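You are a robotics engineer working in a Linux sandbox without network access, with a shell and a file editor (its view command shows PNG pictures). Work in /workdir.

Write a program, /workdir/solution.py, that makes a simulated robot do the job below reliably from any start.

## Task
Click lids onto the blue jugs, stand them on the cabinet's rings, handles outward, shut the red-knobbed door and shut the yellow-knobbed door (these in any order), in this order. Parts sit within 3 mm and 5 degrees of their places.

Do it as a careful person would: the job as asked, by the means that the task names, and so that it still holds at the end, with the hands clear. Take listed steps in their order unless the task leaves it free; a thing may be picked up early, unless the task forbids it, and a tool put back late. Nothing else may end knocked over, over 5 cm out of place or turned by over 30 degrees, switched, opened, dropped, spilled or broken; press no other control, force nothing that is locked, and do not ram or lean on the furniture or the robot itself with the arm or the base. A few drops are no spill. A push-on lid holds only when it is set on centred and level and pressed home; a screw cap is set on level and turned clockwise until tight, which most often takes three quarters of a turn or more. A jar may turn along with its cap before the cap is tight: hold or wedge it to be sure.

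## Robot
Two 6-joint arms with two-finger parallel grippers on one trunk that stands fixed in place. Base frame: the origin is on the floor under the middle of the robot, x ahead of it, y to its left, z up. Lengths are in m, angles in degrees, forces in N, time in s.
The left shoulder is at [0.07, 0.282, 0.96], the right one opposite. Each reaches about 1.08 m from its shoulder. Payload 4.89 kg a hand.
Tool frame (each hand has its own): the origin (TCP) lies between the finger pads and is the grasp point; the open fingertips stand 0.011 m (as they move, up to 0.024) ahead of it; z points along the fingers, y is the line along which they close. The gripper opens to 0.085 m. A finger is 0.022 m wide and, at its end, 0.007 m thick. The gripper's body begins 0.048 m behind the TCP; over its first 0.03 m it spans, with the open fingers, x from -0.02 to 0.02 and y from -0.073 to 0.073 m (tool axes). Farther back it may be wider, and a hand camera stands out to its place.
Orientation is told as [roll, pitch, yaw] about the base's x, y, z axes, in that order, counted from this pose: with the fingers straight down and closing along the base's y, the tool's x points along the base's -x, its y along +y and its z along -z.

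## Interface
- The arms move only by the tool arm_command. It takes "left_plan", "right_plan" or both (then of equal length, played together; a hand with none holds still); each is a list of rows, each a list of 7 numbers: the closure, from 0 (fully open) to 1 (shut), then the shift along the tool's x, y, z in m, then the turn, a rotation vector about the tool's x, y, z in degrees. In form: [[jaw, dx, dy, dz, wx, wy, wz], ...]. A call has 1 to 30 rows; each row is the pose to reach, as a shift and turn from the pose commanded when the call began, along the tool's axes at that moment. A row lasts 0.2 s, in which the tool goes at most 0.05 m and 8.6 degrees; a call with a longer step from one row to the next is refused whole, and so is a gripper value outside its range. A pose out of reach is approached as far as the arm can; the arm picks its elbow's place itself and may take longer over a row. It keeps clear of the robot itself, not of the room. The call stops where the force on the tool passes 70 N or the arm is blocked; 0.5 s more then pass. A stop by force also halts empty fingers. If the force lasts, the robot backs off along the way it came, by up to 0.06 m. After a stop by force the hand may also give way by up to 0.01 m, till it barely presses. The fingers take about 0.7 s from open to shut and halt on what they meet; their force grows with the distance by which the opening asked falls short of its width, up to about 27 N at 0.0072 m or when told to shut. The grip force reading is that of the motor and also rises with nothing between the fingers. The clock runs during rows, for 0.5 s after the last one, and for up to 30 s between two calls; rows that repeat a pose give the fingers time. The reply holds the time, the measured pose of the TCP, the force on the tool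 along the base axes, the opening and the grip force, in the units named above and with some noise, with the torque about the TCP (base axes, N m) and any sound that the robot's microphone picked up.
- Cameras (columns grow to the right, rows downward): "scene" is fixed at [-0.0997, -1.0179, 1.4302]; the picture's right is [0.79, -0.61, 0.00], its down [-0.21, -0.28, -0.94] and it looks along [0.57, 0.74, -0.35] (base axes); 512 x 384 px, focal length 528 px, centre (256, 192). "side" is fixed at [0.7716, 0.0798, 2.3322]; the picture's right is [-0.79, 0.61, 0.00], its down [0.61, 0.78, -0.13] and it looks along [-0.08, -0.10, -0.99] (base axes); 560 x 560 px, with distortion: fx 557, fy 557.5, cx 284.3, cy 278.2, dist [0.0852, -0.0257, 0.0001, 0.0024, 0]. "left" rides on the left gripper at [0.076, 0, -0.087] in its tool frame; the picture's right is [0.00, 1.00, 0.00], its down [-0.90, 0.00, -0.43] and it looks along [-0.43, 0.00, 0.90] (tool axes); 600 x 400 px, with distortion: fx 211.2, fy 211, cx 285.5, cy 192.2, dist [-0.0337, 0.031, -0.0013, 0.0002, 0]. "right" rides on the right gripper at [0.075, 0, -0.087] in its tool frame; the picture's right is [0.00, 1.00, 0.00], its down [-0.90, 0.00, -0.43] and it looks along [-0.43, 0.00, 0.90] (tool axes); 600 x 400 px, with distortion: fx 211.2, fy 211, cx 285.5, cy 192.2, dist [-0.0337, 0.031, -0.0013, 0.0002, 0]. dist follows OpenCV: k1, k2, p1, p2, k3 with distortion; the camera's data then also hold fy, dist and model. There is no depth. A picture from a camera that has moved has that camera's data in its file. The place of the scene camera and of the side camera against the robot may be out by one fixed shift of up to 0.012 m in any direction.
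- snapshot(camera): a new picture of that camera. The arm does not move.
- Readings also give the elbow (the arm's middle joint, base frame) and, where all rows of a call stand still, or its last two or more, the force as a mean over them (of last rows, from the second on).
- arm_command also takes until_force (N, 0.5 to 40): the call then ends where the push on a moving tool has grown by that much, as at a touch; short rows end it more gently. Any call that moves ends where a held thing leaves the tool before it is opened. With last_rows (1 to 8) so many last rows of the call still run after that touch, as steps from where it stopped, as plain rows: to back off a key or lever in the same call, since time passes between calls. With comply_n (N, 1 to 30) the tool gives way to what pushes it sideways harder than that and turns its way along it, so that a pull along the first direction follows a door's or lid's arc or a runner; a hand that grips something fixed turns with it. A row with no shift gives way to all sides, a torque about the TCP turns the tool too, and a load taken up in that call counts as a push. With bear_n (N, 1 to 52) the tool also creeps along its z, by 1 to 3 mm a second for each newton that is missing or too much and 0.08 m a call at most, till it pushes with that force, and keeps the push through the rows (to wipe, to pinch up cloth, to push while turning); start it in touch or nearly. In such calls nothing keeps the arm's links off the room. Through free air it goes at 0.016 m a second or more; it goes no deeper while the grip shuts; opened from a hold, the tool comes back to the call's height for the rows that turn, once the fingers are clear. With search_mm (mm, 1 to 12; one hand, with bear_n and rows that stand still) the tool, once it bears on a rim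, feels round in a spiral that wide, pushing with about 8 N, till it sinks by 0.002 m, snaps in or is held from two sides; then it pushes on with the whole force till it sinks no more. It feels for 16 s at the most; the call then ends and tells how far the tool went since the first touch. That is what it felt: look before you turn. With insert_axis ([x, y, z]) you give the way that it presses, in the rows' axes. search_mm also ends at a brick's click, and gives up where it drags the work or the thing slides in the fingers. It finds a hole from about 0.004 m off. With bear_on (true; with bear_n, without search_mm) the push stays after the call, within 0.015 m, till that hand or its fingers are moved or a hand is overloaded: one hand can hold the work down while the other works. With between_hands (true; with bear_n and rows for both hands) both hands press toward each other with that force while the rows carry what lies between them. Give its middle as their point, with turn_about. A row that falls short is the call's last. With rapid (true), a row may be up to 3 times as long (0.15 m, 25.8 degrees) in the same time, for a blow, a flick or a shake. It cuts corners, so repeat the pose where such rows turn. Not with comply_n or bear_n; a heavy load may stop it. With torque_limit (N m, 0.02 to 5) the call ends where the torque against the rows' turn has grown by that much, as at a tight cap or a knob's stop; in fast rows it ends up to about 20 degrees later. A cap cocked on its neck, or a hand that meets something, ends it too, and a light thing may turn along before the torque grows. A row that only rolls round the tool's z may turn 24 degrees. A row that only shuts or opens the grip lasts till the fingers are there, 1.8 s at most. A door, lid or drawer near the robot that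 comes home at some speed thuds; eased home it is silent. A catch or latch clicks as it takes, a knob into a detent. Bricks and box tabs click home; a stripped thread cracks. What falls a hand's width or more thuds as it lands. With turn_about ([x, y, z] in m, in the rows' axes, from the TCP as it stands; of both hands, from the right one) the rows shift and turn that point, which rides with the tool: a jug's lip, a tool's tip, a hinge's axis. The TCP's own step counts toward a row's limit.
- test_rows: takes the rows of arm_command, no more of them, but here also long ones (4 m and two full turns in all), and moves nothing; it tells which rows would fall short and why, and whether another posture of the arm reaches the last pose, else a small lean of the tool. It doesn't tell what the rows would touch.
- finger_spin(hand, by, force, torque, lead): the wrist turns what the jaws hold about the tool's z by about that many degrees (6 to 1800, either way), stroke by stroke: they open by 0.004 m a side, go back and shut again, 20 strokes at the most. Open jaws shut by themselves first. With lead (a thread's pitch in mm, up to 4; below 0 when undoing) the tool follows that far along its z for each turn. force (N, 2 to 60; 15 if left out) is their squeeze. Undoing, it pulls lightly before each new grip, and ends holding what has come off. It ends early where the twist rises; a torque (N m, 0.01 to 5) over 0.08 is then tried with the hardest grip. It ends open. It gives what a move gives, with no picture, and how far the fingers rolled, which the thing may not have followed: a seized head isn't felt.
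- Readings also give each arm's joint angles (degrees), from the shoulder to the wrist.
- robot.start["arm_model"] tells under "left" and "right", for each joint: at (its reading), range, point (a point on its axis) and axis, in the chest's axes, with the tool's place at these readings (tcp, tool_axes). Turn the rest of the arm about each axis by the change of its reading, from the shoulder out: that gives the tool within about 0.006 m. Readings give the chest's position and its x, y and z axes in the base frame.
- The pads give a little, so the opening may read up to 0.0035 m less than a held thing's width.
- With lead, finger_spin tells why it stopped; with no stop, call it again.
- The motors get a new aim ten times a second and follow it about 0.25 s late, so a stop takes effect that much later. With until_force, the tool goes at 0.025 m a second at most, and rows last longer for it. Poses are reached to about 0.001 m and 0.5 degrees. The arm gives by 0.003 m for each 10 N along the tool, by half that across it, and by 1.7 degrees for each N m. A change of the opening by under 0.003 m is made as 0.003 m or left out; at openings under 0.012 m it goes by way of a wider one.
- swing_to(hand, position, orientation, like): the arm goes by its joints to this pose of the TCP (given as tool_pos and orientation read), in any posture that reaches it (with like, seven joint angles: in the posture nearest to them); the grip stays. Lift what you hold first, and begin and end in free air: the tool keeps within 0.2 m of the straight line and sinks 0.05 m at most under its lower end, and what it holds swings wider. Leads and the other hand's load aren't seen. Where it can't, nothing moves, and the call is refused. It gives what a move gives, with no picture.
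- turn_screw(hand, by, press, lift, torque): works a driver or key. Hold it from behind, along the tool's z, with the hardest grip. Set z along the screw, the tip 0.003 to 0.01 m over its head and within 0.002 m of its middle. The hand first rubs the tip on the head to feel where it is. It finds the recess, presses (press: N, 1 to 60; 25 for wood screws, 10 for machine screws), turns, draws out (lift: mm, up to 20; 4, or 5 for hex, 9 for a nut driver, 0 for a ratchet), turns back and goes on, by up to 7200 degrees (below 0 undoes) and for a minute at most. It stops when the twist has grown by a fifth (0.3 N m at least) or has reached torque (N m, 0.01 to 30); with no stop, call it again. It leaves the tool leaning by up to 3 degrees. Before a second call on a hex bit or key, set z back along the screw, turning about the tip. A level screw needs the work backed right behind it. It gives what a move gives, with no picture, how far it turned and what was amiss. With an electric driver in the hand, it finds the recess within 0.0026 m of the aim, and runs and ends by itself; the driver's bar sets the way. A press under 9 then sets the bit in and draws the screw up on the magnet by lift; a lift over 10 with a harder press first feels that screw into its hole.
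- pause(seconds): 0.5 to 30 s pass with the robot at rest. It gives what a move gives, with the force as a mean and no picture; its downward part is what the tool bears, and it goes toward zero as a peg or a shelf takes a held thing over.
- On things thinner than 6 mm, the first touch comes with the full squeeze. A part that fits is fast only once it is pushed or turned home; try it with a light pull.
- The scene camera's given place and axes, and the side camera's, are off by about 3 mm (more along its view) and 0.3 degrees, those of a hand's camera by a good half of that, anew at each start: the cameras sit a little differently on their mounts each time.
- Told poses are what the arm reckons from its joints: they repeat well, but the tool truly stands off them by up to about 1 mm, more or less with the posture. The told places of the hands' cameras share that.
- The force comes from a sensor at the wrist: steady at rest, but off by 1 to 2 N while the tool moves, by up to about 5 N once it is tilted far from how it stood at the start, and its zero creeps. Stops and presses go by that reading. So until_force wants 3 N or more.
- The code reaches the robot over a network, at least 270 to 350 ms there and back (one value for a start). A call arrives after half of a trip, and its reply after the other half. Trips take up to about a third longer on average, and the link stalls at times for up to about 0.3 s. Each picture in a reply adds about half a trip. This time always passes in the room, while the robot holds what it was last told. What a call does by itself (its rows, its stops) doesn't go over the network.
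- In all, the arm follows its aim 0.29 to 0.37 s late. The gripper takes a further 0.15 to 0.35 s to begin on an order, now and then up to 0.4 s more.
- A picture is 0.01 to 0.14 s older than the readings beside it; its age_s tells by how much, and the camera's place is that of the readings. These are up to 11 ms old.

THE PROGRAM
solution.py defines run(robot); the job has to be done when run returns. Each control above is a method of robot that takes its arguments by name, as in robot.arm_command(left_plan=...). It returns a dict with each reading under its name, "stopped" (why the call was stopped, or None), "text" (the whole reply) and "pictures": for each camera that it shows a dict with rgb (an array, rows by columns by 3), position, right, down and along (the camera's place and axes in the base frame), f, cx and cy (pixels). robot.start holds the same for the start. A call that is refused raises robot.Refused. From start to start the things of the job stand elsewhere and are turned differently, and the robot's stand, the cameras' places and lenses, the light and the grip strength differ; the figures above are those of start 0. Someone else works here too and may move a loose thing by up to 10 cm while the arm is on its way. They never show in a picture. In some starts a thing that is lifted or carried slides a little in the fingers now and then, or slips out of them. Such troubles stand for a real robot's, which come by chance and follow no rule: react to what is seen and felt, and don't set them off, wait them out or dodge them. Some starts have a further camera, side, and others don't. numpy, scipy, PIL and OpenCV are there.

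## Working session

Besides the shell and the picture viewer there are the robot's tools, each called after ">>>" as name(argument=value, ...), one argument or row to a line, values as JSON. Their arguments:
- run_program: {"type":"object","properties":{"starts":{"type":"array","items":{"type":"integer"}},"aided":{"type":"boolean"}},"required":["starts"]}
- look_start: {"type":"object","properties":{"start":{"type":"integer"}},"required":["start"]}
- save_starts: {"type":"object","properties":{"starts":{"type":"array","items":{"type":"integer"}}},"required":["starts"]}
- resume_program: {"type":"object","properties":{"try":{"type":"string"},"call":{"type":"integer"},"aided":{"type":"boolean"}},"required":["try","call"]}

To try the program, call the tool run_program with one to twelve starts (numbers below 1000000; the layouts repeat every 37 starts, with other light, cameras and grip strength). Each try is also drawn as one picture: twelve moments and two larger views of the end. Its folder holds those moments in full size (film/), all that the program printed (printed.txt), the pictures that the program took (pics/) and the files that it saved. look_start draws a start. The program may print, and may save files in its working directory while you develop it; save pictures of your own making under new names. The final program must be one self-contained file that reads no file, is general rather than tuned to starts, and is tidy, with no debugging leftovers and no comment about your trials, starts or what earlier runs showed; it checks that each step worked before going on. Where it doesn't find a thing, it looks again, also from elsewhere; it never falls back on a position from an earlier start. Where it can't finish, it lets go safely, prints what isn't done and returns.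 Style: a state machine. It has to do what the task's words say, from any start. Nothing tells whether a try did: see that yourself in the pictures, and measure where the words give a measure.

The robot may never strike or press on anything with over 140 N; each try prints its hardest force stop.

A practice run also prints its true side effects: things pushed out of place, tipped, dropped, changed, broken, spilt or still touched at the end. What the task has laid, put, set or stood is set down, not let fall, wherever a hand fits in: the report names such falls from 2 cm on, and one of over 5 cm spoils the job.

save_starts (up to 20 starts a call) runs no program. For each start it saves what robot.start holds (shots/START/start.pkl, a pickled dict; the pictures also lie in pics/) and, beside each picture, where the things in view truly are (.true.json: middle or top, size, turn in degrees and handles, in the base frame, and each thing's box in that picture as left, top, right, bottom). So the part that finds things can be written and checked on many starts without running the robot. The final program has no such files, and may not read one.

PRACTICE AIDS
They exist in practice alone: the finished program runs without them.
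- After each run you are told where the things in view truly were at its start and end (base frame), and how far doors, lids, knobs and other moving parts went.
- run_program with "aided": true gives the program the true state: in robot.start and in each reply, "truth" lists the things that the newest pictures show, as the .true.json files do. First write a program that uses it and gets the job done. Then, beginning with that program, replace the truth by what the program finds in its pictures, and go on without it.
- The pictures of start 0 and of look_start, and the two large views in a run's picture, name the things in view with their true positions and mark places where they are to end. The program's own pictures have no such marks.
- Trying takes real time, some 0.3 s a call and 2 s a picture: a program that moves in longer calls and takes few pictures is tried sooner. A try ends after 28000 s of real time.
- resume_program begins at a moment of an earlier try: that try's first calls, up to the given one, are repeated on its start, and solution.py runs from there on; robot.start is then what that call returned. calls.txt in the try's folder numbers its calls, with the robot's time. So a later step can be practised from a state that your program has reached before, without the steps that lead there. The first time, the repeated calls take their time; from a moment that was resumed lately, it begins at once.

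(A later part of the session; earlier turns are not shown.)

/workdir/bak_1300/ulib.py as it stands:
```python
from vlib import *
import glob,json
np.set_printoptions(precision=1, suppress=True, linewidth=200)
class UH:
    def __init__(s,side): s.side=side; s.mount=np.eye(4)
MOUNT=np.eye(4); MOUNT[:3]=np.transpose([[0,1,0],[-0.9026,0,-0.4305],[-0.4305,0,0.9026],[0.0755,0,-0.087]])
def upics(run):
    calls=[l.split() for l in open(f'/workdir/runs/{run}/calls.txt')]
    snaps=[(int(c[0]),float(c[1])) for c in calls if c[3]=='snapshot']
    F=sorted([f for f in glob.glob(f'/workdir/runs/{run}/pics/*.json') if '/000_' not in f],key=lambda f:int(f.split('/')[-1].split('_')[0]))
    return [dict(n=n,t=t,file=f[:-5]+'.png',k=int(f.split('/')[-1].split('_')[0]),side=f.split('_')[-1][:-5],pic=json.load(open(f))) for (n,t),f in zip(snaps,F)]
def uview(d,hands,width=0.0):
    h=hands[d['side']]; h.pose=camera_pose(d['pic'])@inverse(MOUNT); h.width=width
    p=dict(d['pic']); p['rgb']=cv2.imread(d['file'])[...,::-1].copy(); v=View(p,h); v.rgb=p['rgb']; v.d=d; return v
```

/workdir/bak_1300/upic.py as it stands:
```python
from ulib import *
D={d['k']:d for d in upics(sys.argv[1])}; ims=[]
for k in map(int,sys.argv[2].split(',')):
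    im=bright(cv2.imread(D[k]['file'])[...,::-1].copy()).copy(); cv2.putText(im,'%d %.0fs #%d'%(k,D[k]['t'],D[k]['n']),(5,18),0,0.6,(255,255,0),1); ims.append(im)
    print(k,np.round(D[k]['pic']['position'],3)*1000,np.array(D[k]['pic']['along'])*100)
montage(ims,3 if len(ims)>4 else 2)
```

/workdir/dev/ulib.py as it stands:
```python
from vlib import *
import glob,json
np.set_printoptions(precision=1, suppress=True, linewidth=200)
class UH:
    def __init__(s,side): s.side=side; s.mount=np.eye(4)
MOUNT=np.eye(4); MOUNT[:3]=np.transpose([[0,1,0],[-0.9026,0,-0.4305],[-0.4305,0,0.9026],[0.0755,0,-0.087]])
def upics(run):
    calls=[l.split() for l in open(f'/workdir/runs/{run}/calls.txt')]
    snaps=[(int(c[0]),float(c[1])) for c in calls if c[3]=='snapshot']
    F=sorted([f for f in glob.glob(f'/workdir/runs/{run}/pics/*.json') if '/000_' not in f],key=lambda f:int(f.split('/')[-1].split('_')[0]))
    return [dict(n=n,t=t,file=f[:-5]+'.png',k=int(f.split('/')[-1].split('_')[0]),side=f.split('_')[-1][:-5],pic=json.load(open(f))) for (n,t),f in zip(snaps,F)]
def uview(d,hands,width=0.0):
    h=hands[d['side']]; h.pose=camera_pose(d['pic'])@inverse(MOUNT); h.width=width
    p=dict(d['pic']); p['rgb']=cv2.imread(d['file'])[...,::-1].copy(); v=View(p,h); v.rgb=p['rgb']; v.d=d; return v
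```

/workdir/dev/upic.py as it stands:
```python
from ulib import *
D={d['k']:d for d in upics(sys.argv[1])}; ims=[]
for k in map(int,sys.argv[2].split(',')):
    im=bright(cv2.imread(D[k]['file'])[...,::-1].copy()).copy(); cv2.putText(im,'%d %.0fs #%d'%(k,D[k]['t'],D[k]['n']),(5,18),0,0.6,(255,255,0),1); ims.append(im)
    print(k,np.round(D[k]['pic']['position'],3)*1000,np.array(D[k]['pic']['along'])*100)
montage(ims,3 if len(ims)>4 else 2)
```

>>> run_program(
  starts=[373,374,375,376,377,378,379,380,381,382,383,384],
)

```text
start 373: the program ran to its end; ended at 858 s after 354 calls; force stops 0; side effects: none; picture: runs/047_start373/film.png
truly, at the start (base frame, m): small blue jug middle [0.683, 0.379, 0.796], turned -104.0 degrees; small blue jug middle [0.48, 0.23, 0.796], turned 160.0 degrees; small blue jug middle [1.071, -0.245, 0.796], turned -146.0 degrees; blue lid middle [0.645, 0.093, 0.745], turned -75.0 degrees; blue lid middle [0.733, 0.005, 0.745], turned -35.0 degrees; blue lid middle [0.793, -0.12, 0.745], turned -119.0 degrees; red-knobbed door middle [0.597, 0.186, 0.851], turned to 112.0 degrees (shut 0.0, open 120.0); yellow-knobbed door middle [0.914, -0.131, 0.851], turned to 112.0 degrees (shut 0.0, open 120.0); jug cabinet middle [0.871, 0.142, 0.849], turned -45.0 degrees
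truly, at the end (base frame, m): small blue jug middle [0.79, 0.22, 0.806], turned -45.0 degrees; small blue jug middle [0.949, 0.062, 0.806], turned -47.0 degrees; small blue jug middle [0.869, 0.141, 0.806], turned -46.0 degrees; blue lid middle [0.962, 0.074, 0.883], turned 163.0 degrees; blue lid middle [0.803, 0.233, 0.883], turned 29.0 degrees; blue lid middle [0.882, 0.153, 0.883], turned 3.0 degrees; red-knobbed door middle [0.746, 0.146, 0.851], turned to 0.0 degrees (shut 0.0, open 120.0); yellow-knobbed door middle [0.874, 0.018, 0.851], turned to -0.0 degrees (shut 0.0, open 120.0)
truly, parts that move: red-knobbed door turns from 0 (shut) to 120 (open) degrees: 112 at the start, 0 to 112 on the way, 0 at the end; yellow-knobbed door turns from 0 (shut) to 120 (open) degrees: 112 at the start, 0 to 112 on the way, -0 at the end; teal gift box left front ear turns from 90 (shut) to 0 (open) degrees: 0 at the start, 0 to 0 on the way, 0 at the end; teal gift box left outer wall turns from 90 (shut) to 0 (open) degrees: 0 at the start, 0 to 0 on the way, 0 at the end; teal gift box left wall top turns from 90 (shut) to 0 (open) degrees: 0 at the start, 0 to 0 on the way, 0 at the end; teal gift box left inner wall turns from 90 (shut) to 0 (open) degrees: 0 at the start, 0 to 0 on the way, 0 at the end; teal gift box front wall turns from 90 (shut) to 0 (open) degrees: 0 at the start, 0 to 0 on the way, 0 at the end; teal gift box right outer wall turns from 90 (shut) to 0 (open) degrees: 0 at the start, 0 to 0 on the way, 0 at the end

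start 374: the program ran to its end; ended at 759 s after 327 calls; force stops 0; side effects: none; picture: runs/047_start374/film.png
truly, at the start (base frame, m): small blue jug middle [0.645, 0.304, 0.796], turned 167.0 degrees; small blue jug middle [0.421, 0.276, 0.796], turned -158.0 degrees; small blue jug middle [0.976, -0.251, 0.796], turned 49.0 degrees; blue lid middle [0.61, 0.058, 0.745], turned -75.0 degrees; blue lid middle [0.698, -0.03, 0.745], turned -35.0 degrees; blue lid middle [0.786, -0.119, 0.745], turned 5.0 degrees; red-knobbed door middle [0.562, 0.15, 0.851], turned to 112.0 degrees (shut 0.0, open 120.0); yellow-knobbed door middle [0.879, -0.167, 0.851], turned to 112.0 degrees (shut 0.0, open 120.0); jug cabinet middle [0.835, 0.107, 0.849], turned -45.0 degrees
truly, at the end (base frame, m): small blue jug middle [0.835, 0.106, 0.806], turned -45.0 degrees; small blue jug middle [0.755, 0.185, 0.806], turned -45.0 degrees; small blue jug middle [0.914, 0.028, 0.806], turned -46.0 degrees; blue lid middle [0.767, 0.198, 0.883], turned 43.0 degrees; blue lid middle [0.848, 0.119, 0.883], turned 58.0 degrees; blue lid middle [0.926, 0.04, 0.883], turned 35.0 degrees; red-knobbed door middle [0.711, 0.111, 0.851], turned to 0.0 degrees (shut 0.0, open 120.0); yellow-knobbed door middle [0.839, -0.018, 0.851], turned to -0.0 degrees (shut 0.0, open 120.0)
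truly, parts that move: red-knobbed door turns from 0 (shut) to 120 (open) degrees: 112 at the start, 0 to 112 on the way, 0 at the end; yellow-knobbed door turns from 0 (shut) to 120 (open) degrees: 112 at the start, 0 to 112 on the way, -0 at the end; teal gift box left front ear turns from 90 (shut) to 0 (open) degrees: 0 at the start, 0 to 0 on the way, 0 at the end; teal gift box left outer wall turns from 90 (shut) to 0 (open) degrees: 0 at the start, 0 to 0 on the way, 0 at the end; teal gift box left wall top turns from 90 (shut) to 0 (open) degrees: 0 at the start, 0 to 0 on the way, 0 at the end; teal gift box left inner wall turns from 90 (shut) to 0 (open) degrees: 0 at the start, 0 to 0 on the way, 0 at the end; teal gift box front wall turns from 90 (shut) to 0 (open) degrees: 0 at the start, 0 to 0 on the way, 0 at the end; teal gift box right front ear turns from 90 (shut) to 0 (open) degrees: 0 at the start, 0 to 0 on the way, 0 at the end

start 375: the program ran to its end; ended at 827 s after 357 calls; force stops 0; side effects: none; picture: runs/047_start375/film.png
truly, at the start (base frame, m): small blue jug middle [0.568, 0.232, 0.796], turned 53.0 degrees; small blue jug middle [0.383, 0.243, 0.796], turned 131.0 degrees; small blue jug middle [0.945, -0.312, 0.796], turned 113.0 degrees; blue lid middle [0.6, 0.05, 0.745], turned 128.0 degrees; blue lid middle [0.663, -0.066, 0.745], turned -35.0 degrees; blue lid middle [0.751, -0.154, 0.745], turned 5.0 degrees; red-knobbed door middle [0.526, 0.115, 0.851], turned to 112.0 degrees (shut 0.0, open 120.0); yellow-knobbed door middle [0.843, -0.202, 0.851], turned to 112.0 degrees (shut 0.0, open 120.0); jug cabinet middle [0.8, 0.072, 0.849], turned -45.0 degrees
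truly, at the end (base frame, m): small blue jug middle [0.799, 0.07, 0.806], turned -45.0 degrees; small blue jug middle [0.72, 0.149, 0.806], turned -44.0 degrees; small blue jug middle [0.878, -0.009, 0.806], turned -45.0 degrees; blue lid middle [0.732, 0.162, 0.883], turned -48.0 degrees; blue lid middle [0.811, 0.083, 0.883], turned -127.0 degrees; blue lid middle [0.891, 0.004, 0.883], turned -147.0 degrees; red-knobbed door middle [0.675, 0.075, 0.851], turned to 0.0 degrees (shut 0.0, open 120.0); yellow-knobbed door middle [0.804, -0.053, 0.851], turned to -0.0 degrees (shut 0.0, open 120.0)
truly, parts that move: red-knobbed door turns from 0 (shut) to 120 (open) degrees: 112 at the start, 0 to 112 on the way, 0 at the end; yellow-knobbed door turns from 0 (shut) to 120 (open) degrees: 112 at the start, 0 to 112 on the way, -0 at the end; left glass door turns from 0 (shut) to 95 (open) degrees: 0 at the start, 0 to 0 on the way, 0 at the end; teal gift box front wall turns from 90 (shut) to 0 (open) degrees: 0 at the start, 0 to 0 on the way, 0 at the end; teal gift box right front ear turns from 90 (shut) to 0 (open) degrees: 0 at the start, 0 to 0 on the way, 0 at the end; teal gift box left front ear turns from 90 (shut) to 0 (open) degrees: 0 at the start, 0 to 0 on the way, 0 at the end; teal gift box right outer wall turns from 90 (shut) to 0 (open) degrees: 0 at the start, 0 to 0 on the way, 0 at the end; teal gift box right wall top turns from 90 (shut) to 0 (open) degrees: 0 at the start, 0 to 0 on the way, 0 at the end

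start 376: the program ran to its end; ended at 778 s after 332 calls; force stops 0; side effects: none; picture: runs/047_start376/film.png
truly, at the start (base frame, m): small blue jug middle [0.51, 0.302, 0.796], turned 177.0 degrees; small blue jug middle [0.398, 0.102, 0.796], turned -65.0 degrees; small blue jug middle [0.972, -0.386, 0.796], turned -160.0 degrees; blue lid middle [0.539, -0.083, 0.745], turned -75.0 degrees; blue lid middle [0.627, -0.172, 0.745], turned -35.0 degrees; blue lid middle [0.716, -0.26, 0.745], turned 5.0 degrees; red-knobbed door middle [0.491, 0.009, 0.851], turned to 112.0 degrees (shut 0.0, open 120.0); yellow-knobbed door middle [0.808, -0.308, 0.851], turned to 112.0 degrees (shut 0.0, open 120.0)
truly, at the end (base frame, m): small blue jug middle [0.684, 0.043, 0.806], turned -46.0 degrees; small blue jug middle [0.763, -0.036, 0.806], turned -44.0 degrees; small blue jug middle [0.842, -0.115, 0.806], turned -46.0 degrees; blue lid middle [0.776, -0.024, 0.883], turned -50.0 degrees; blue lid middle [0.697, 0.056, 0.883], turned 106.0 degrees; blue lid middle [0.855, -0.102, 0.883], turned 164.0 degrees; red-knobbed door middle [0.64, -0.031, 0.851], turned to 0.0 degrees (shut 0.0, open 120.0); yellow-knobbed door middle [0.768, -0.159, 0.851], turned to -0.0 degrees (shut 0.0, open 120.0)
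truly, parts that move: red-knobbed door turns from 0 (shut) to 120 (open) degrees: 112 at the start, 0 to 112 on the way, 0 at the end; yellow-knobbed door turns from 0 (shut) to 120 (open) degrees: 112 at the start, 0 to 112 on the way, -0 at the end; left glass door turns from 0 (shut) to 95 (open) degrees: 0 at the start, 0 to 0 on the way, 0 at the end; teal gift box left front ear turns from 90 (shut) to 0 (open) degrees: 0 at the start, 0 to 0 on the way, 0 at the end; teal gift box left outer wall turns from 90 (shut) to 0 (open) degrees: 0 at the start, 0 to 0 on the way, 0 at the end; teal gift box left wall top turns from 90 (shut) to 0 (open) degrees: 0 at the start, 0 to 0 on the way, 0 at the end; teal gift box left inner wall turns from 90 (shut) to 0 (open) degrees: 0 at the start, 0 to 0 on the way, 0 at the end; teal gift box front wall turns from 90 (shut) to 0 (open) degrees: 0 at the start, 0 to 0 on the way, 0 at the end

start 377: the program ran to its end; ended at 773 s after 323 calls; force stops 0; side effects: none; picture: runs/047_start377/film.png
truly, at the start (base frame, m): small blue jug middle [0.56, 0.394, 0.796], turned 103.0 degrees; small blue jug middle [0.404, 0.214, 0.796], turned -115.0 degrees; small blue jug middle [0.914, -0.338, 0.796], turned 22.0 degrees; blue lid middle [0.574, 0.023, 0.745], turned -75.0 degrees; blue lid middle [0.663, -0.066, 0.745], turned -35.0 degrees; blue lid middle [0.729, -0.173, 0.745], turned 121.0 degrees; red-knobbed door middle [0.526, 0.115, 0.851], turned to 112.0 degrees (shut 0.0, open 120.0); yellow-knobbed door middle [0.843, -0.202, 0.851], turned to 112.0 degrees (shut 0.0, open 120.0)
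truly, at the end (base frame, m): small blue jug middle [0.879, -0.009, 0.806], turned -46.0 degrees; small blue jug middle [0.719, 0.149, 0.806], turned -46.0 degrees; small blue jug middle [0.798, 0.07, 0.806], turned -45.0 degrees; blue lid middle [0.732, 0.161, 0.883], turned -1.0 degrees; blue lid middle [0.892, 0.004, 0.883], turned -178.0 degrees; blue lid middle [0.811, 0.082, 0.883], turned 43.0 degrees; red-knobbed door middle [0.675, 0.075, 0.851], turned to 0.0 degrees (shut 0.0, open 120.0); yellow-knobbed door middle [0.804, -0.053, 0.851], turned to -0.0 degrees (shut 0.0, open 120.0)
truly, parts that move: red-knobbed door turns from 0 (shut) to 120 (open) degrees: 112 at the start, 0 to 112 on the way, 0 at the end; yellow-knobbed door turns from 0 (shut) to 120 (open) degrees: 112 at the start, 0 to 112 on the way, -0 at the end; left glass door turns from 0 (shut) to 95 (open) degrees: 0 at the start, 0 to 0 on the way, 0 at the end; teal gift box left front ear turns from 90 (shut) to 0 (open) degrees: 0 at the start, 0 to 0 on the way, 0 at the end; teal gift box left outer wall turns from 90 (shut) to 0 (open) degrees: 0 at the start, 0 to 0 on the way, 0 at the end; teal gift box left wall top turns from 90 (shut) to 0 (open) degrees: 0 at the start, 0 to 0 on the way, 0 at the end; teal gift box left inner wall turns from 90 (shut) to 0 (open) degrees: 0 at the start, 0 to 0 on the way, 0 at the end; teal gift box front wall turns from 90 (shut) to 0 (open) degrees: 0 at the start, 0 to 0 on the way, 0 at the end

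start 378: the program ran to its end; ended at 780 s after 333 calls; force stops 0; side effects: none; picture: runs/047_start378/film.png
truly, at the start (base frame, m): small blue jug middle [0.612, 0.29, 0.796], turned 55.0 degrees; small blue jug middle [0.439, 0.259, 0.796], turned -132.0 degrees; small blue jug middle [1.055, -0.272, 0.796], turned -48.0 degrees; blue lid middle [0.645, 0.093, 0.745], turned -75.0 degrees; blue lid middle [0.733, 0.005, 0.745], turned -35.0 degrees; blue lid middle [0.809, -0.091, 0.745], turned -130.0 degrees; red-knobbed door middle [0.597, 0.186, 0.851], turned to 112.0 degrees (shut 0.0, open 120.0); yellow-knobbed door middle [0.914, -0.131, 0.851], turned to 112.0 degrees (shut 0.0, open 120.0)
truly, at the end (base frame, m): small blue jug middle [0.87, 0.141, 0.806], turned -45.0 degrees; small blue jug middle [0.79, 0.22, 0.806], turned -44.0 degrees; small blue jug middle [0.949, 0.063, 0.806], turned -45.0 degrees; blue lid middle [0.803, 0.232, 0.883], turned 18.0 degrees; blue lid middle [0.882, 0.153, 0.883], turned -170.0 degrees; blue lid middle [0.961, 0.076, 0.883], turned -91.0 degrees; red-knobbed door middle [0.746, 0.146, 0.851], turned to 0.0 degrees (shut 0.0, open 120.0); yellow-knobbed door middle [0.874, 0.018, 0.851], turned to -0.0 degrees (shut 0.0, open 120.0)
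truly, parts that move: red-knobbed door turns from 0 (shut) to 120 (open) degrees: 112 at the start, 0 to 112 on the way, 0 at the end; yellow-knobbed door turns from 0 (shut) to 120 (open) degrees: 112 at the start, 0 to 112 on the way, -0 at the end; teal gift box left front ear turns from 90 (shut) to 0 (open) degrees: 0 at the start, 0 to 0 on the way, 0 at the end; teal gift box left outer wall turns from 90 (shut) to 0 (open) degrees: 0 at the start, 0 to 0 on the way, 0 at the end; teal gift box left wall top turns from 90 (shut) to 0 (open) degrees: 0 at the start, 0 to 0 on the way, 0 at the end; teal gift box left inner wall turns from 90 (shut) to 0 (open) degrees: 0 at the start, 0 to 0 on the way, 0 at the end; teal gift box front wall turns from 90 (shut) to 0 (open) degrees: 0 at the start, 0 to 0 on the way, 0 at the end; teal gift box right front ear turns from 90 (shut) to 0 (open) degrees: 0 at the start, 0 to 0 on the way, 0 at the end

start 379: the program ran to its end; ended at 2859 s after 811 calls; force stops 10, the hardest at 119 N; side effects: none; picture: runs/047_start379/film.png
truly, at the start (base frame, m): small blue jug middle [0.608, 0.318, 0.796], turned 38.0 degrees; small blue jug middle [0.407, 0.169, 0.796], turned 137.0 degrees; small blue jug middle [0.924, -0.359, 0.796], turned 9.0 degrees; blue lid middle [0.574, 0.023, 0.745], turned -75.0 degrees; blue lid middle [0.633, -0.095, 0.745], turned -134.0 degrees; blue lid middle [0.711, -0.175, 0.745], turned 137.0 degrees; red-knobbed door middle [0.526, 0.115, 0.851], turned to 112.0 degrees (shut 0.0, open 120.0); yellow-knobbed door middle [0.843, -0.202, 0.851], turned to 112.0 degrees (shut 0.0, open 120.0); jug cabinet middle [0.8, 0.072, 0.849], turned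 -45.0 degrees
truly, at the end (base frame, m): small blue jug middle [0.828, 0.048, 0.806], turned -45.0 degrees; small blue jug middle [0.606, 0.204, 0.756], turned 28.0 degrees; small blue jug middle [0.445, 0.166, 0.756], turned -59.0 degrees; blue lid middle [0.616, 0.127, 0.769], turned -161.0 degrees; blue lid middle [0.84, 0.061, 0.883], turned 87.0 degrees; blue lid middle [0.368, 0.153, 0.769], turned 112.0 degrees; red-knobbed door middle [0.704, 0.054, 0.851], turned to 0.0 degrees (shut 0.0, open 120.0); yellow-knobbed door middle [0.832, -0.075, 0.851], turned to 0.0 degrees (shut 0.0, open 120.0)
truly, parts that move: red-knobbed door turns from 0 (shut) to 120 (open) degrees: 112 at the start, 0 to 112 on the way, 0 at the end; yellow-knobbed door turns from 0 (shut) to 120 (open) degrees: 112 at the start, 0 to 112 on the way, 0 at the end; left glass door turns from 0 (shut) to 95 (open) degrees: 0 at the start, 0 to 0 on the way, 0 at the end; teal gift box left front ear turns from 90 (shut) to 0 (open) degrees: 0 at the start, 0 to 0 on the way, 0 at the end; teal gift box left outer wall turns from 90 (shut) to 0 (open) degrees: 0 at the start, 0 to 0 on the way, 0 at the end; teal gift box left wall top turns from 90 (shut) to 0 (open) degrees: 0 at the start, 0 to 0 on the way, 0 at the end; teal gift box left inner wall turns from 90 (shut) to 0 (open) degrees: 0 at the start, 0 to 0 on the way, 0 at the end; teal gift box front wall turns from 90 (shut) to 0 (open) degrees: 0 at the start, 0 to 0 on the way, 0 at the end
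survey: the right arm has no way out
carry: the right arm was stopped: stopped in row 15 (right hand): the force on the tool passed its limit at 94 N (the readings are from after the stop); the commanded pose is now the measured one
recover: the right arm was stopped: stopped in row 4 (right hand): the force on the tool passed its limit at 77 N (the readings are from after the stop); the commanded pose is now the measured one
recover: the right arm was stopped: stopped in row 2 (right hand): the force on the tool passed its limit at 103 N (the readings are from after the stop); the commanded pose is now the measured one
recover: the right arm was stopped: stopped in row 5 (right hand): the force on the tool passed its limit at 78 N (the readings are from after the stop); the commanded pose is now the measured one
carry: the lid has slipped out of the fingers
choose: no move is left that would help
take: a jug nearby has left its place
recover: the right arm was stopped: stopped in row 7 (right hand): the force on the tool passed its limit at 70 N (the readings are from after the stop); the commanded pose is now the measured one
recover: the right arm was stopped: stopped in row 5 (right hand): the force on the tool passed its limit at 70 N (the readings are from after the stop); the commanded pose is now the measured one
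recover: the right arm was stopped: stopped in row 9 (right hand): the force on the tool passed its limit at 78 N (the readings are from after the stop); the commanded pose is now the measured one
take: a jug nearby has left its place
take: a jug nearby has left its place
recover: the left arm was stopped: stopped in row 8 (left hand): the force on the tool passed its limit at 92 N (the readings are from after the stop); the commanded pose is now the measured one
recover: the left arm was stopped: stopped in row 4 (left hand): the force on the tool passed its limit at 79 N (the readings are from after the stop); the commanded pose is now the measured one
recover: the left arm was stopped: stopped in row 5 (left hand): the force on the tool passed its limit at 119 N (the readings are from after the stop); the commanded pose is now the measured one
Not done: 2 of 3 jugs not found.
Not done: 3 of 3 jugs without a lid.
Not done: 3 of 3 jugs not on a ring.
Not done: the red-knobbed door is not shut.
Not done: the yellow-knobbed door is not shut.

start 380: the program ran to its end; ended at 817 s after 356 calls; force stops 0; side effects: none; picture: runs/047_start380/film.png
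truly, at the start (base frame, m): small blue jug middle [0.598, 0.35, 0.796], turned 91.0 degrees; small blue jug middle [0.503, 0.206, 0.796], turned -56.0 degrees; small blue jug middle [0.946, -0.16, 0.796], turned -33.0 degrees; blue lid middle [0.586, 0.047, 0.745], turned -59.0 degrees; blue lid middle [0.663, -0.066, 0.745], turned -35.0 degrees; blue lid middle [0.751, -0.154, 0.745], turned 5.0 degrees; red-knobbed door middle [0.526, 0.115, 0.851], turned to 112.0 degrees (shut 0.0, open 120.0); yellow-knobbed door middle [0.843, -0.202, 0.851], turned to 112.0 degrees (shut 0.0, open 120.0); jug cabinet middle [0.8, 0.072, 0.849], turned -45.0 degrees
truly, at the end (base frame, m): small blue jug middle [0.878, -0.008, 0.806], turned -47.0 degrees; small blue jug middle [0.719, 0.149, 0.806], turned -46.0 degrees; small blue jug middle [0.799, 0.07, 0.806], turned -46.0 degrees; blue lid middle [0.891, 0.004, 0.883], turned 173.0 degrees; blue lid middle [0.812, 0.082, 0.883], turned -23.0 degrees; blue lid middle [0.732, 0.161, 0.883], turned -19.0 degrees; red-knobbed door middle [0.675, 0.075, 0.851], turned to 0.0 degrees (shut 0.0, open 120.0); yellow-knobbed door middle [0.804, -0.053, 0.851], turned to -0.0 degrees (shut 0.0, open 120.0)
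truly, parts that move: red-knobbed door turns from 0 (shut) to 120 (open) degrees: 112 at the start, 0 to 112 on the way, 0 at the end; yellow-knobbed door turns from 0 (shut) to 120 (open) degrees: 112 at the start, 0 to 112 on the way, -0 at the end; left glass door turns from 0 (shut) to 95 (open) degrees: 0 at the start, 0 to 0 on the way, 0 at the end; teal gift box right outer wall turns from 90 (shut) to 0 (open) degrees: 0 at the start, 0 to 0 on the way, 0 at the end; teal gift box right wall top turns from 90 (shut) to 0 (open) degrees: 0 at the start, 0 to 0 on the way, 0 at the end; teal gift box right inner wall turns from 90 (shut) to 0 (open) degrees: 0 at the start, 0 to 0 on the way, 0 at the end; teal gift box front wall turns from 90 (shut) to 0 (open) degrees: 0 at the start, 0 to 0 on the way, 0 at the end; teal gift box right back ear turns from 90 (shut) to 0 (open) degrees: 0 at the start, 0 to 0 on the way, 0 at the end
approach: a lid is not where it was

start 381: the program ran to its end; ended at 851 s after 347 calls; force stops 0; side effects: none; picture: runs/047_start381/film.png
truly, at the start (base frame, m): small blue jug middle [0.408, 0.456, 0.744], turned -135.0 degrees; small blue jug middle [0.347, 0.156, 0.796], turned 118.0 degrees; small blue jug middle [0.89, -0.326, 0.796], turned -90.0 degrees; blue lid middle [0.523, -0.008, 0.745], turned -48.0 degrees; blue lid middle [0.627, -0.101, 0.745], turned -35.0 degrees; blue lid middle [0.716, -0.189, 0.745], turned 5.0 degrees; red-knobbed door middle [0.491, 0.08, 0.851], turned to 112.0 degrees (shut 0.0, open 120.0); yellow-knobbed door middle [0.808, -0.237, 0.851], turned to 112.0 degrees (shut 0.0, open 120.0); jug cabinet middle [0.765, 0.037, 0.849], turned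 -45.0 degrees; pine board middle [0.704, -0.025, 0.722], turned -45.0 degrees; bottle cap middle [0.983, 0.219, 0.918], turned -45.0 degrees
truly, at the end (base frame, m): small blue jug middle [0.764, 0.035, 0.806], turned -44.0 degrees; small blue jug middle [0.684, 0.114, 0.806], turned -46.0 degrees; small blue jug middle [0.843, -0.043, 0.806], turned -45.0 degrees; blue lid middle [0.697, 0.127, 0.883], turned 147.0 degrees; blue lid middle [0.776, 0.048, 0.883], turned 1.0 degrees; blue lid middle [0.856, -0.03, 0.883], turned 55.0 degrees; red-knobbed door middle [0.64, 0.04, 0.851], turned to 0.0 degrees (shut 0.0, open 120.0); yellow-knobbed door middle [0.768, -0.088, 0.851], turned to -0.0 degrees (shut 0.0, open 120.0)
truly, parts that move: red-knobbed door turns from 0 (shut) to 120 (open) degrees: 112 at the start, 0 to 112 on the way, 0 at the end; yellow-knobbed door turns from 0 (shut) to 120 (open) degrees: 112 at the start, 0 to 112 on the way, -0 at the end; left glass door turns from 0 (shut) to 95 (open) degrees: 0 at the start, 0 to 0 on the way, 0 at the end; teal gift box right outer wall turns from 90 (shut) to 0 (open) degrees: 0 at the start, 0 to 0 on the way, 0 at the end; teal gift box front wall turns from 90 (shut) to 0 (open) degrees: 0 at the start, 0 to 0 on the way, 0 at the end; teal gift box left front ear turns from 90 (shut) to 0 (open) degrees: 0 at the start, 0 to 0 on the way, 0 at the end; teal gift box left outer wall turns from 90 (shut) to 0 (open) degrees: 0 at the start, 0 to 0 on the way, 0 at the end; teal gift box left wall top turns from 90 (shut) to 0 (open) degrees: 0 at the start, 0 to 0 on the way, 0 at the end

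start 382: the program ran to its end; ended at 736 s after 313 calls; force stops 0; side effects: none; picture: runs/047_start382/film.png
truly, at the start (base frame, m): small blue jug middle [0.475, 0.304, 0.796], turned -150.0 degrees; small blue jug middle [0.396, 0.147, 0.796], turned 72.0 degrees; small blue jug middle [0.874, -0.375, 0.796], turned -51.0 degrees; blue lid middle [0.552, 0.004, 0.745], turned 13.0 degrees; blue lid middle [0.627, -0.101, 0.745], turned -35.0 degrees; blue lid middle [0.716, -0.19, 0.745], turned 5.0 degrees; red-knobbed door middle [0.491, 0.079, 0.851], turned to 112.0 degrees (shut 0.0, open 120.0); yellow-knobbed door middle [0.808, -0.237, 0.851], turned to 112.0 degrees (shut 0.0, open 120.0); jug cabinet middle [0.765, 0.036, 0.849], turned -45.0 degrees
truly, at the end (base frame, m): small blue jug middle [0.685, 0.114, 0.806], turned -45.0 degrees; small blue jug middle [0.763, 0.035, 0.806], turned -45.0 degrees; small blue jug middle [0.843, -0.043, 0.806], turned -46.0 degrees; blue lid middle [0.697, 0.126, 0.883], turned 116.0 degrees; blue lid middle [0.776, 0.048, 0.883], turned -146.0 degrees; blue lid middle [0.855, -0.031, 0.883], turned 16.0 degrees; red-knobbed door middle [0.64, 0.04, 0.851], turned to 0.0 degrees (shut 0.0, open 120.0); yellow-knobbed door middle [0.768, -0.088, 0.851], turned to -0.0 degrees (shut 0.0, open 120.0)
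truly, parts that move: red-knobbed door turns from 0 (shut) to 120 (open) degrees: 112 at the start, 0 to 112 on the way, 0 at the end; yellow-knobbed door turns from 0 (shut) to 120 (open) degrees: 112 at the start, 0 to 112 on the way, -0 at the end; left glass door turns from 0 (shut) to 95 (open) degrees: 0 at the start, 0 to 0 on the way, 0 at the end; teal gift box right front ear turns from 90 (shut) to 0 (open) degrees: 0 at the start, 0 to 0 on the way, 0 at the end; teal gift box right outer wall turns from 90 (shut) to 0 (open) degrees: 0 at the start, 0 to 0 on the way, 0 at the end; teal gift box right wall top turns from 90 (shut) to 0 (open) degrees: 0 at the start, 0 to 0 on the way, 0 at the end; teal gift box right inner wall turns from 90 (shut) to 0 (open) degrees: 0 at the start, 0 to 0 on the way, 0 at the end; teal gift box front wall turns from 90 (shut) to 0 (open) degrees: 0 at the start, 0 to 0 on the way, 0 at the end

start 383: the program ran to its end; ended at 1139 s after 447 calls; force stops 0; side effects: none; picture: runs/047_start383/film.png
truly, at the start (base frame, m): small blue jug middle [0.62, 0.31, 0.796], turned 96.0 degrees; small blue jug middle [0.345, 0.31, 0.744], turned -112.0 degrees; small blue jug middle [1.055, -0.258, 0.796], turned -163.0 degrees; blue lid middle [0.645, 0.023, 0.745], turned -75.0 degrees; blue lid middle [0.733, -0.066, 0.745], turned -35.0 degrees; blue lid middle [0.822, -0.154, 0.745], turned 5.0 degrees; red-knobbed door middle [0.597, 0.115, 0.851], turned to 112.0 degrees (shut 0.0, open 120.0); yellow-knobbed door middle [0.914, -0.202, 0.851], turned to 112.0 degrees (shut 0.0, open 120.0); jug cabinet middle [0.871, 0.072, 0.849], turned -45.0 degrees
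truly, at the end (base frame, m): small blue jug middle [0.869, 0.071, 0.806], turned -46.0 degrees; small blue jug middle [0.79, 0.149, 0.806], turned -45.0 degrees; small blue jug middle [0.948, -0.008, 0.806], turned -47.0 degrees; blue lid middle [0.803, 0.162, 0.883], turned 140.0 degrees; blue lid middle [0.961, 0.004, 0.883], turned 47.0 degrees; blue lid middle [0.882, 0.083, 0.883], turned -52.0 degrees; red-knobbed door middle [0.746, 0.075, 0.851], turned to 0.0 degrees (shut 0.0, open 120.0); yellow-knobbed door middle [0.874, -0.053, 0.851], turned to -0.0 degrees (shut 0.0, open 120.0)
truly, parts that move: red-knobbed door turns from 0 (shut) to 120 (open) degrees: 112 at the start, 0 to 112 on the way, 0 at the end; yellow-knobbed door turns from 0 (shut) to 120 (open) degrees: 112 at the start, 0 to 112 on the way, -0 at the end; teal gift box left front ear turns from 90 (shut) to 0 (open) degrees: 0 at the start, 0 to 0 on the way, 0 at the end; teal gift box left outer wall turns from 90 (shut) to 0 (open) degrees: 0 at the start, 0 to 0 on the way, 0 at the end; teal gift box left wall top turns from 90 (shut) to 0 (open) degrees: 0 at the start, 0 to 0 on the way, 0 at the end; teal gift box left inner wall turns from 90 (shut) to 0 (open) degrees: 0 at the start, 0 to 0 on the way, 0 at the end; teal gift box front wall turns from 90 (shut) to 0 (open) degrees: 0 at the start, 0 to 0 on the way, 0 at the end; teal gift box right front ear turns from 90 (shut) to 0 (open) degrees: 0 at the start, 0 to 0 on the way, 0 at the end
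take: the fingers did not close on the thing

start 384: the program ran to its end; ended at 866 s after 377 calls; force stops 0; side effects: none; picture: runs/047_start384/film.png
truly, at the start (base frame, m): small blue jug middle [0.601, 0.29, 0.796], turned 25.0 degrees; small blue jug middle [0.442, 0.16, 0.796], turned -165.0 degrees; small blue jug middle [1.035, -0.354, 0.796], turned 36.0 degrees; blue lid middle [0.61, -0.013, 0.745], turned -75.0 degrees; blue lid middle [0.698, -0.101, 0.745], turned -35.0 degrees; blue lid middle [0.755, -0.222, 0.745], turned 79.0 degrees; red-knobbed door middle [0.562, 0.08, 0.851], turned to 112.0 degrees (shut 0.0, open 120.0); yellow-knobbed door middle [0.879, -0.237, 0.851], turned to 112.0 degrees (shut 0.0, open 120.0); jug cabinet middle [0.835, 0.037, 0.849], turned -45.0 degrees; plastic cup middle [0.834, 0.382, 0.76], turned -55.0 degrees
truly, at the end (base frame, m): small blue jug middle [0.755, 0.114, 0.806], turned -45.0 degrees; small blue jug middle [0.834, 0.036, 0.806], turned -46.0 degrees; small blue jug middle [0.914, -0.043, 0.806], turned -46.0 degrees; blue lid middle [0.847, 0.048, 0.883], turned 50.0 degrees; blue lid middle [0.768, 0.127, 0.883], turned -99.0 degrees; blue lid middle [0.927, -0.031, 0.883], turned 27.0 degrees; red-knobbed door middle [0.711, 0.04, 0.851], turned to 0.0 degrees (shut 0.0, open 120.0); yellow-knobbed door middle [0.839, -0.088, 0.851], turned to -0.0 degrees (shut 0.0, open 120.0)
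truly, parts that move: red-knobbed door turns from 0 (shut) to 120 (open) degrees: 112 at the start, 0 to 112 on the way, 0 at the end; yellow-knobbed door turns from 0 (shut) to 120 (open) degrees: 112 at the start, 0 to 112 on the way, -0 at the end; teal gift box left front ear turns from 90 (shut) to 0 (open) degrees: 0 at the start, 0 to 0 on the way, 0 at the end; teal gift box left outer wall turns from 90 (shut) to 0 (open) degrees: 0 at the start, 0 to 0 on the way, 0 at the end; teal gift box left wall top turns from 90 (shut) to 0 (open) degrees: 0 at the start, 0 to 0 on the way, 0 at the end; teal gift box left inner wall turns from 90 (shut) to 0 (open) degrees: 0 at the start, 0 to 0 on the way, 0 at the end; teal gift box front wall turns from 90 (shut) to 0 (open) degrees: 0 at the start, 0 to 0 on the way, 0 at the end; teal gift box right front ear turns from 90 (shut) to 0 (open) degrees: 0 at the start, 0 to 0 on the way, 0 at the end
take: a lid is not where it was
```

```bash
cd /workdir; cmp solution.py bak_2230/solution.py && echo same; cat runs/047_start379/printed.txt | head -60; head -40 runs/047_start379/calls.txt; ls runs/047_start379 runs/047_start379/film
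```

```text
same
survey: the right arm has no way out
carry: the right arm was stopped: stopped in row 15 (right hand): the force on the tool passed its limit at 94 N (the readings are from after the stop); the commanded pose is now the measured one
recover: the right arm was stopped: stopped in row 4 (right hand): the force on the tool passed its limit at 77 N (the readings are from after the stop); the commanded pose is now the measured one
recover: the right arm was stopped: stopped in row 2 (right hand): the force on the tool passed its limit at 103 N (the readings are from after the stop); the commanded pose is now the measured one
recover: the right arm was stopped: stopped in row 5 (right hand): the force on the tool passed its limit at 78 N (the readings are from after the stop); the commanded pose is now the measured one
carry: the lid has slipped out of the fingers
choose: no move is left that would help
take: a jug nearby has left its place
recover: the right arm was stopped: stopped in row 7 (right hand): the force on the tool passed its limit at 70 N (the readings are from after the stop); the commanded pose is now the measured one
recover: the right arm was stopped: stopped in row 5 (right hand): the force on the tool passed its limit at 70 N (the readings are from after the stop); the commanded pose is now the measured one
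recover: the right arm was stopped: stopped in row 9 (right hand): the force on the tool passed its limit at 78 N (the readings are from after the stop); the commanded pose is now the measured one
take: a jug nearby has left its place
take: a jug nearby has left its place
recover: the left arm was stopped: stopped in row 8 (left hand): the force on the tool passed its limit at 92 N (the readings are from after the stop); the commanded pose is now the measured one
recover: the left arm was stopped: stopped in row 4 (left hand): the force on the tool passed its limit at 79 N (the readings are from after the stop); the commanded pose is now the measured one
recover: the left arm was stopped: stopped in row 5 (left hand): the force on the tool passed its limit at 119 N (the readings are from after the stop); the commanded pose is now the measured one
Not done: 2 of 3 jugs not found.
Not done: 3 of 3 jugs without a lid.
Not done: 3 of 3 jugs not on a ring.
Not done: the red-knobbed door is not shut.
Not done: the yellow-knobbed door is not shut.
1 1.8 s arm_command
2 5.2 s arm_command
3 7.5 s arm_command
4 7.8 s snapshot
5 10.2 s arm_command
6 13.8 s arm_command
7 17.3 s arm_command
8 17.6 s snapshot
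9 22.1 s arm_command
10 28.5 s arm_command
11 28.8 s snapshot
12 31.6 s arm_command
13 31.9 s snapshot
14 38.5 s arm_command
15 38.8 s snapshot
16 44.8 s arm_command
17 45.1 s snapshot
18 48.5 s arm_command
19 48.9 s snapshot
20 51.7 s arm_command
21 52.0 s snapshot
22 55.0 s arm_command
23 55.3 s snapshot
24 58.1 s arm_command
25 63.0 s arm_command
26 63.4 s snapshot
27 66.2 s arm_command
28 66.5 s snapshot
29 68.3 s arm_command
30 73.1 s arm_command
31 73.4 s snapshot
32 77.2 s arm_command
33 77.5 s snapshot
34 80.9 s arm_command
35 81.2 s snapshot
36 84.2 s arm_command
37 84.5 s snapshot
38 87.1 s arm_command
39 87.4 s snapshot
40 112.3 s arm_command
runs/047_start379:
calls.txt
film
film.png
pics
printed.txt
solution.py

runs/047_start379/film:
00_0s.png
01_58s.png
02_136s.png
03_218s.png
04_348s.png
05_580s.png
06_879s.png
07_1177s.png
08_1451s.png
09_1863s.png
10_2330s.png
11_2859s.png
```

View /workdir/runs/047_start379/film.png

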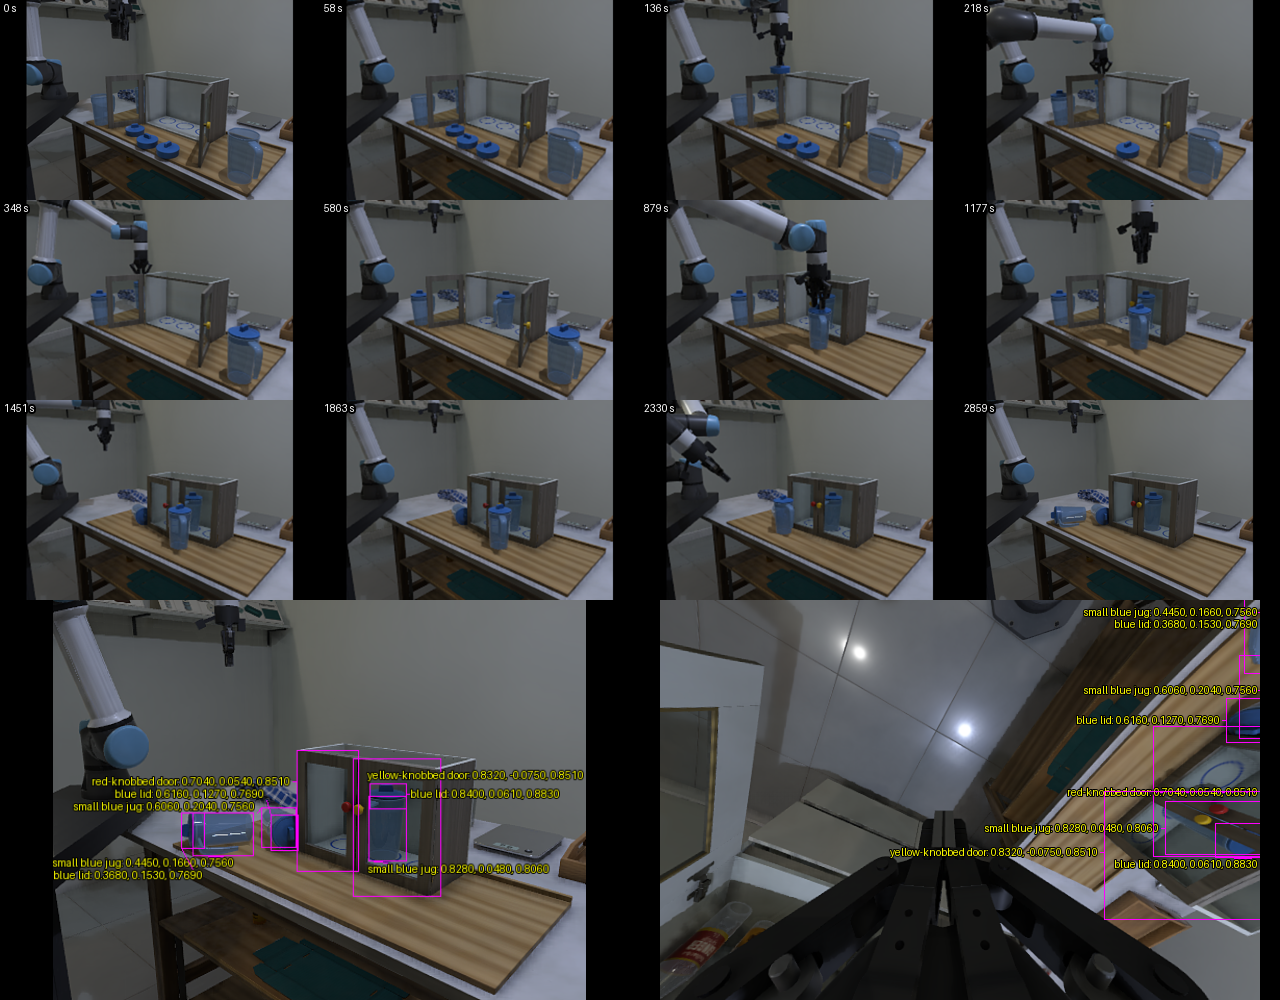

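```bash
cd /workdir; awk '$2>=540 && $2<=900' runs/047_start379/calls.txt | head -120; ls runs/047_start379/pics | grep png | awk 'NR>30' | head -80 | tr '\n' ' '; cat upic.py; cat endchk.py | head -40
```

```text
235 544.9 s arm_command
236 545.2 s snapshot
237 580.3 s arm_command
238 585.9 s arm_command
239 587.4 s arm_command
240 587.7 s snapshot
241 591.4 s arm_command
242 591.7 s snapshot
243 594.5 s arm_command
244 594.8 s snapshot
245 597.6 s arm_command
246 599.2 s arm_command
247 599.5 s snapshot
248 604.3 s arm_command
249 610.1 s arm_command
250 610.4 s snapshot
251 614.8 s arm_command
252 615.1 s snapshot
253 618.0 s arm_command
254 618.4 s snapshot
255 621.1 s arm_command
256 621.4 s snapshot
257 655.3 s arm_command
258 655.7 s snapshot
259 661.1 s arm_command
260 661.4 s snapshot
261 666.6 s arm_command
262 670.8 s arm_command
263 671.1 s snapshot
264 676.5 s arm_command
265 676.8 s snapshot
266 711.1 s arm_command
267 712.7 s arm_command
268 713.0 s snapshot
269 716.2 s arm_command
270 716.5 s snapshot
271 719.9 s arm_command
272 721.4 s arm_command
273 721.7 s snapshot
274 724.4 s arm_command
275 724.7 s snapshot
276 729.3 s arm_command
277 734.2 s arm_command
278 734.5 s snapshot
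279 738.9 s arm_command
280 739.2 s snapshot
281 744.2 s arm_command
282 744.5 s snapshot
283 746.7 s arm_command
284 747.0 s snapshot
285 781.4 s arm_command
286 781.7 s snapshot
287 787.1 s arm_command
288 787.4 s snapshot
289 792.6 s arm_command
290 796.8 s arm_command
291 797.1 s snapshot
292 802.5 s arm_command
293 802.8 s snapshot
294 834.7 s arm_command
295 839.9 s arm_command
296 844.9 s arm_command
297 845.2 s snapshot
298 847.4 s arm_command
299 847.7 s snapshot
300 849.5 s arm_command
301 852.9 s arm_command
302 853.2 s snapshot
303 855.1 s arm_command
304 857.5 s arm_command
305 857.8 s snapshot
306 861.0 s arm_command
307 865.4 s arm_command
308 869.2 s arm_command
309 870.9 s arm_command
310 873.2 s arm_command
311 874.4 s arm_command
312 876.2 s arm_command
313 877.6 s arm_command
314 879.1 s arm_command
315 881.3 s arm_command
316 886.6 s arm_command
317 888.2 s arm_command
318 889.7 s arm_command
319 895.5 s arm_command
320 897.1 s arm_command
321 897.4 s snapshot
099_right.png 103_right.png 106_right.png 111_right.png 112_right.png 114_right.png 117_right.png 129_right.png 134_right.png 136_right.png 139_right.png 143_right.png 148_right.png 149_right.png 151_right.png 153_right.png 174_right.png 181_left.png 183_left.png 186_left.png 190_left.png 194_left.png 201_left.png 208_right.png 211_right.png 214_right.png 217_right.png 220_right.png 224_right.png 230_right.png 235_right.png 239_right.png 241_right.png 251_left.png 253_left.png 255_left.png 259_left.png 263_right.png 265_right.png 268_right.png 270_right.png 273_right.png 275_right.png 280_left.png 282_left.png 284_left.png 287_left.png 290_right.png 293_right.png 295_right.png 297_right.png 300_right.png 302_right.png 305_left.png 307_left.png 311_left.png 313_left.png 316_left.png 318_left.png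 321_right.png 323_right.png 325_right.png 327_right.png 330_right.png 332_right.png 335_left.png 337_left.png 342_right.png 344_right.png 347_right.png 350_right.png 367_left.png 369_left.png 371_left.png 374_left.png 379_right.png 381_right.png 384_right.png 386_right.png 388_right.png cat: upic.py: No such file or directory
cat: endchk.py: No such file or directory
```

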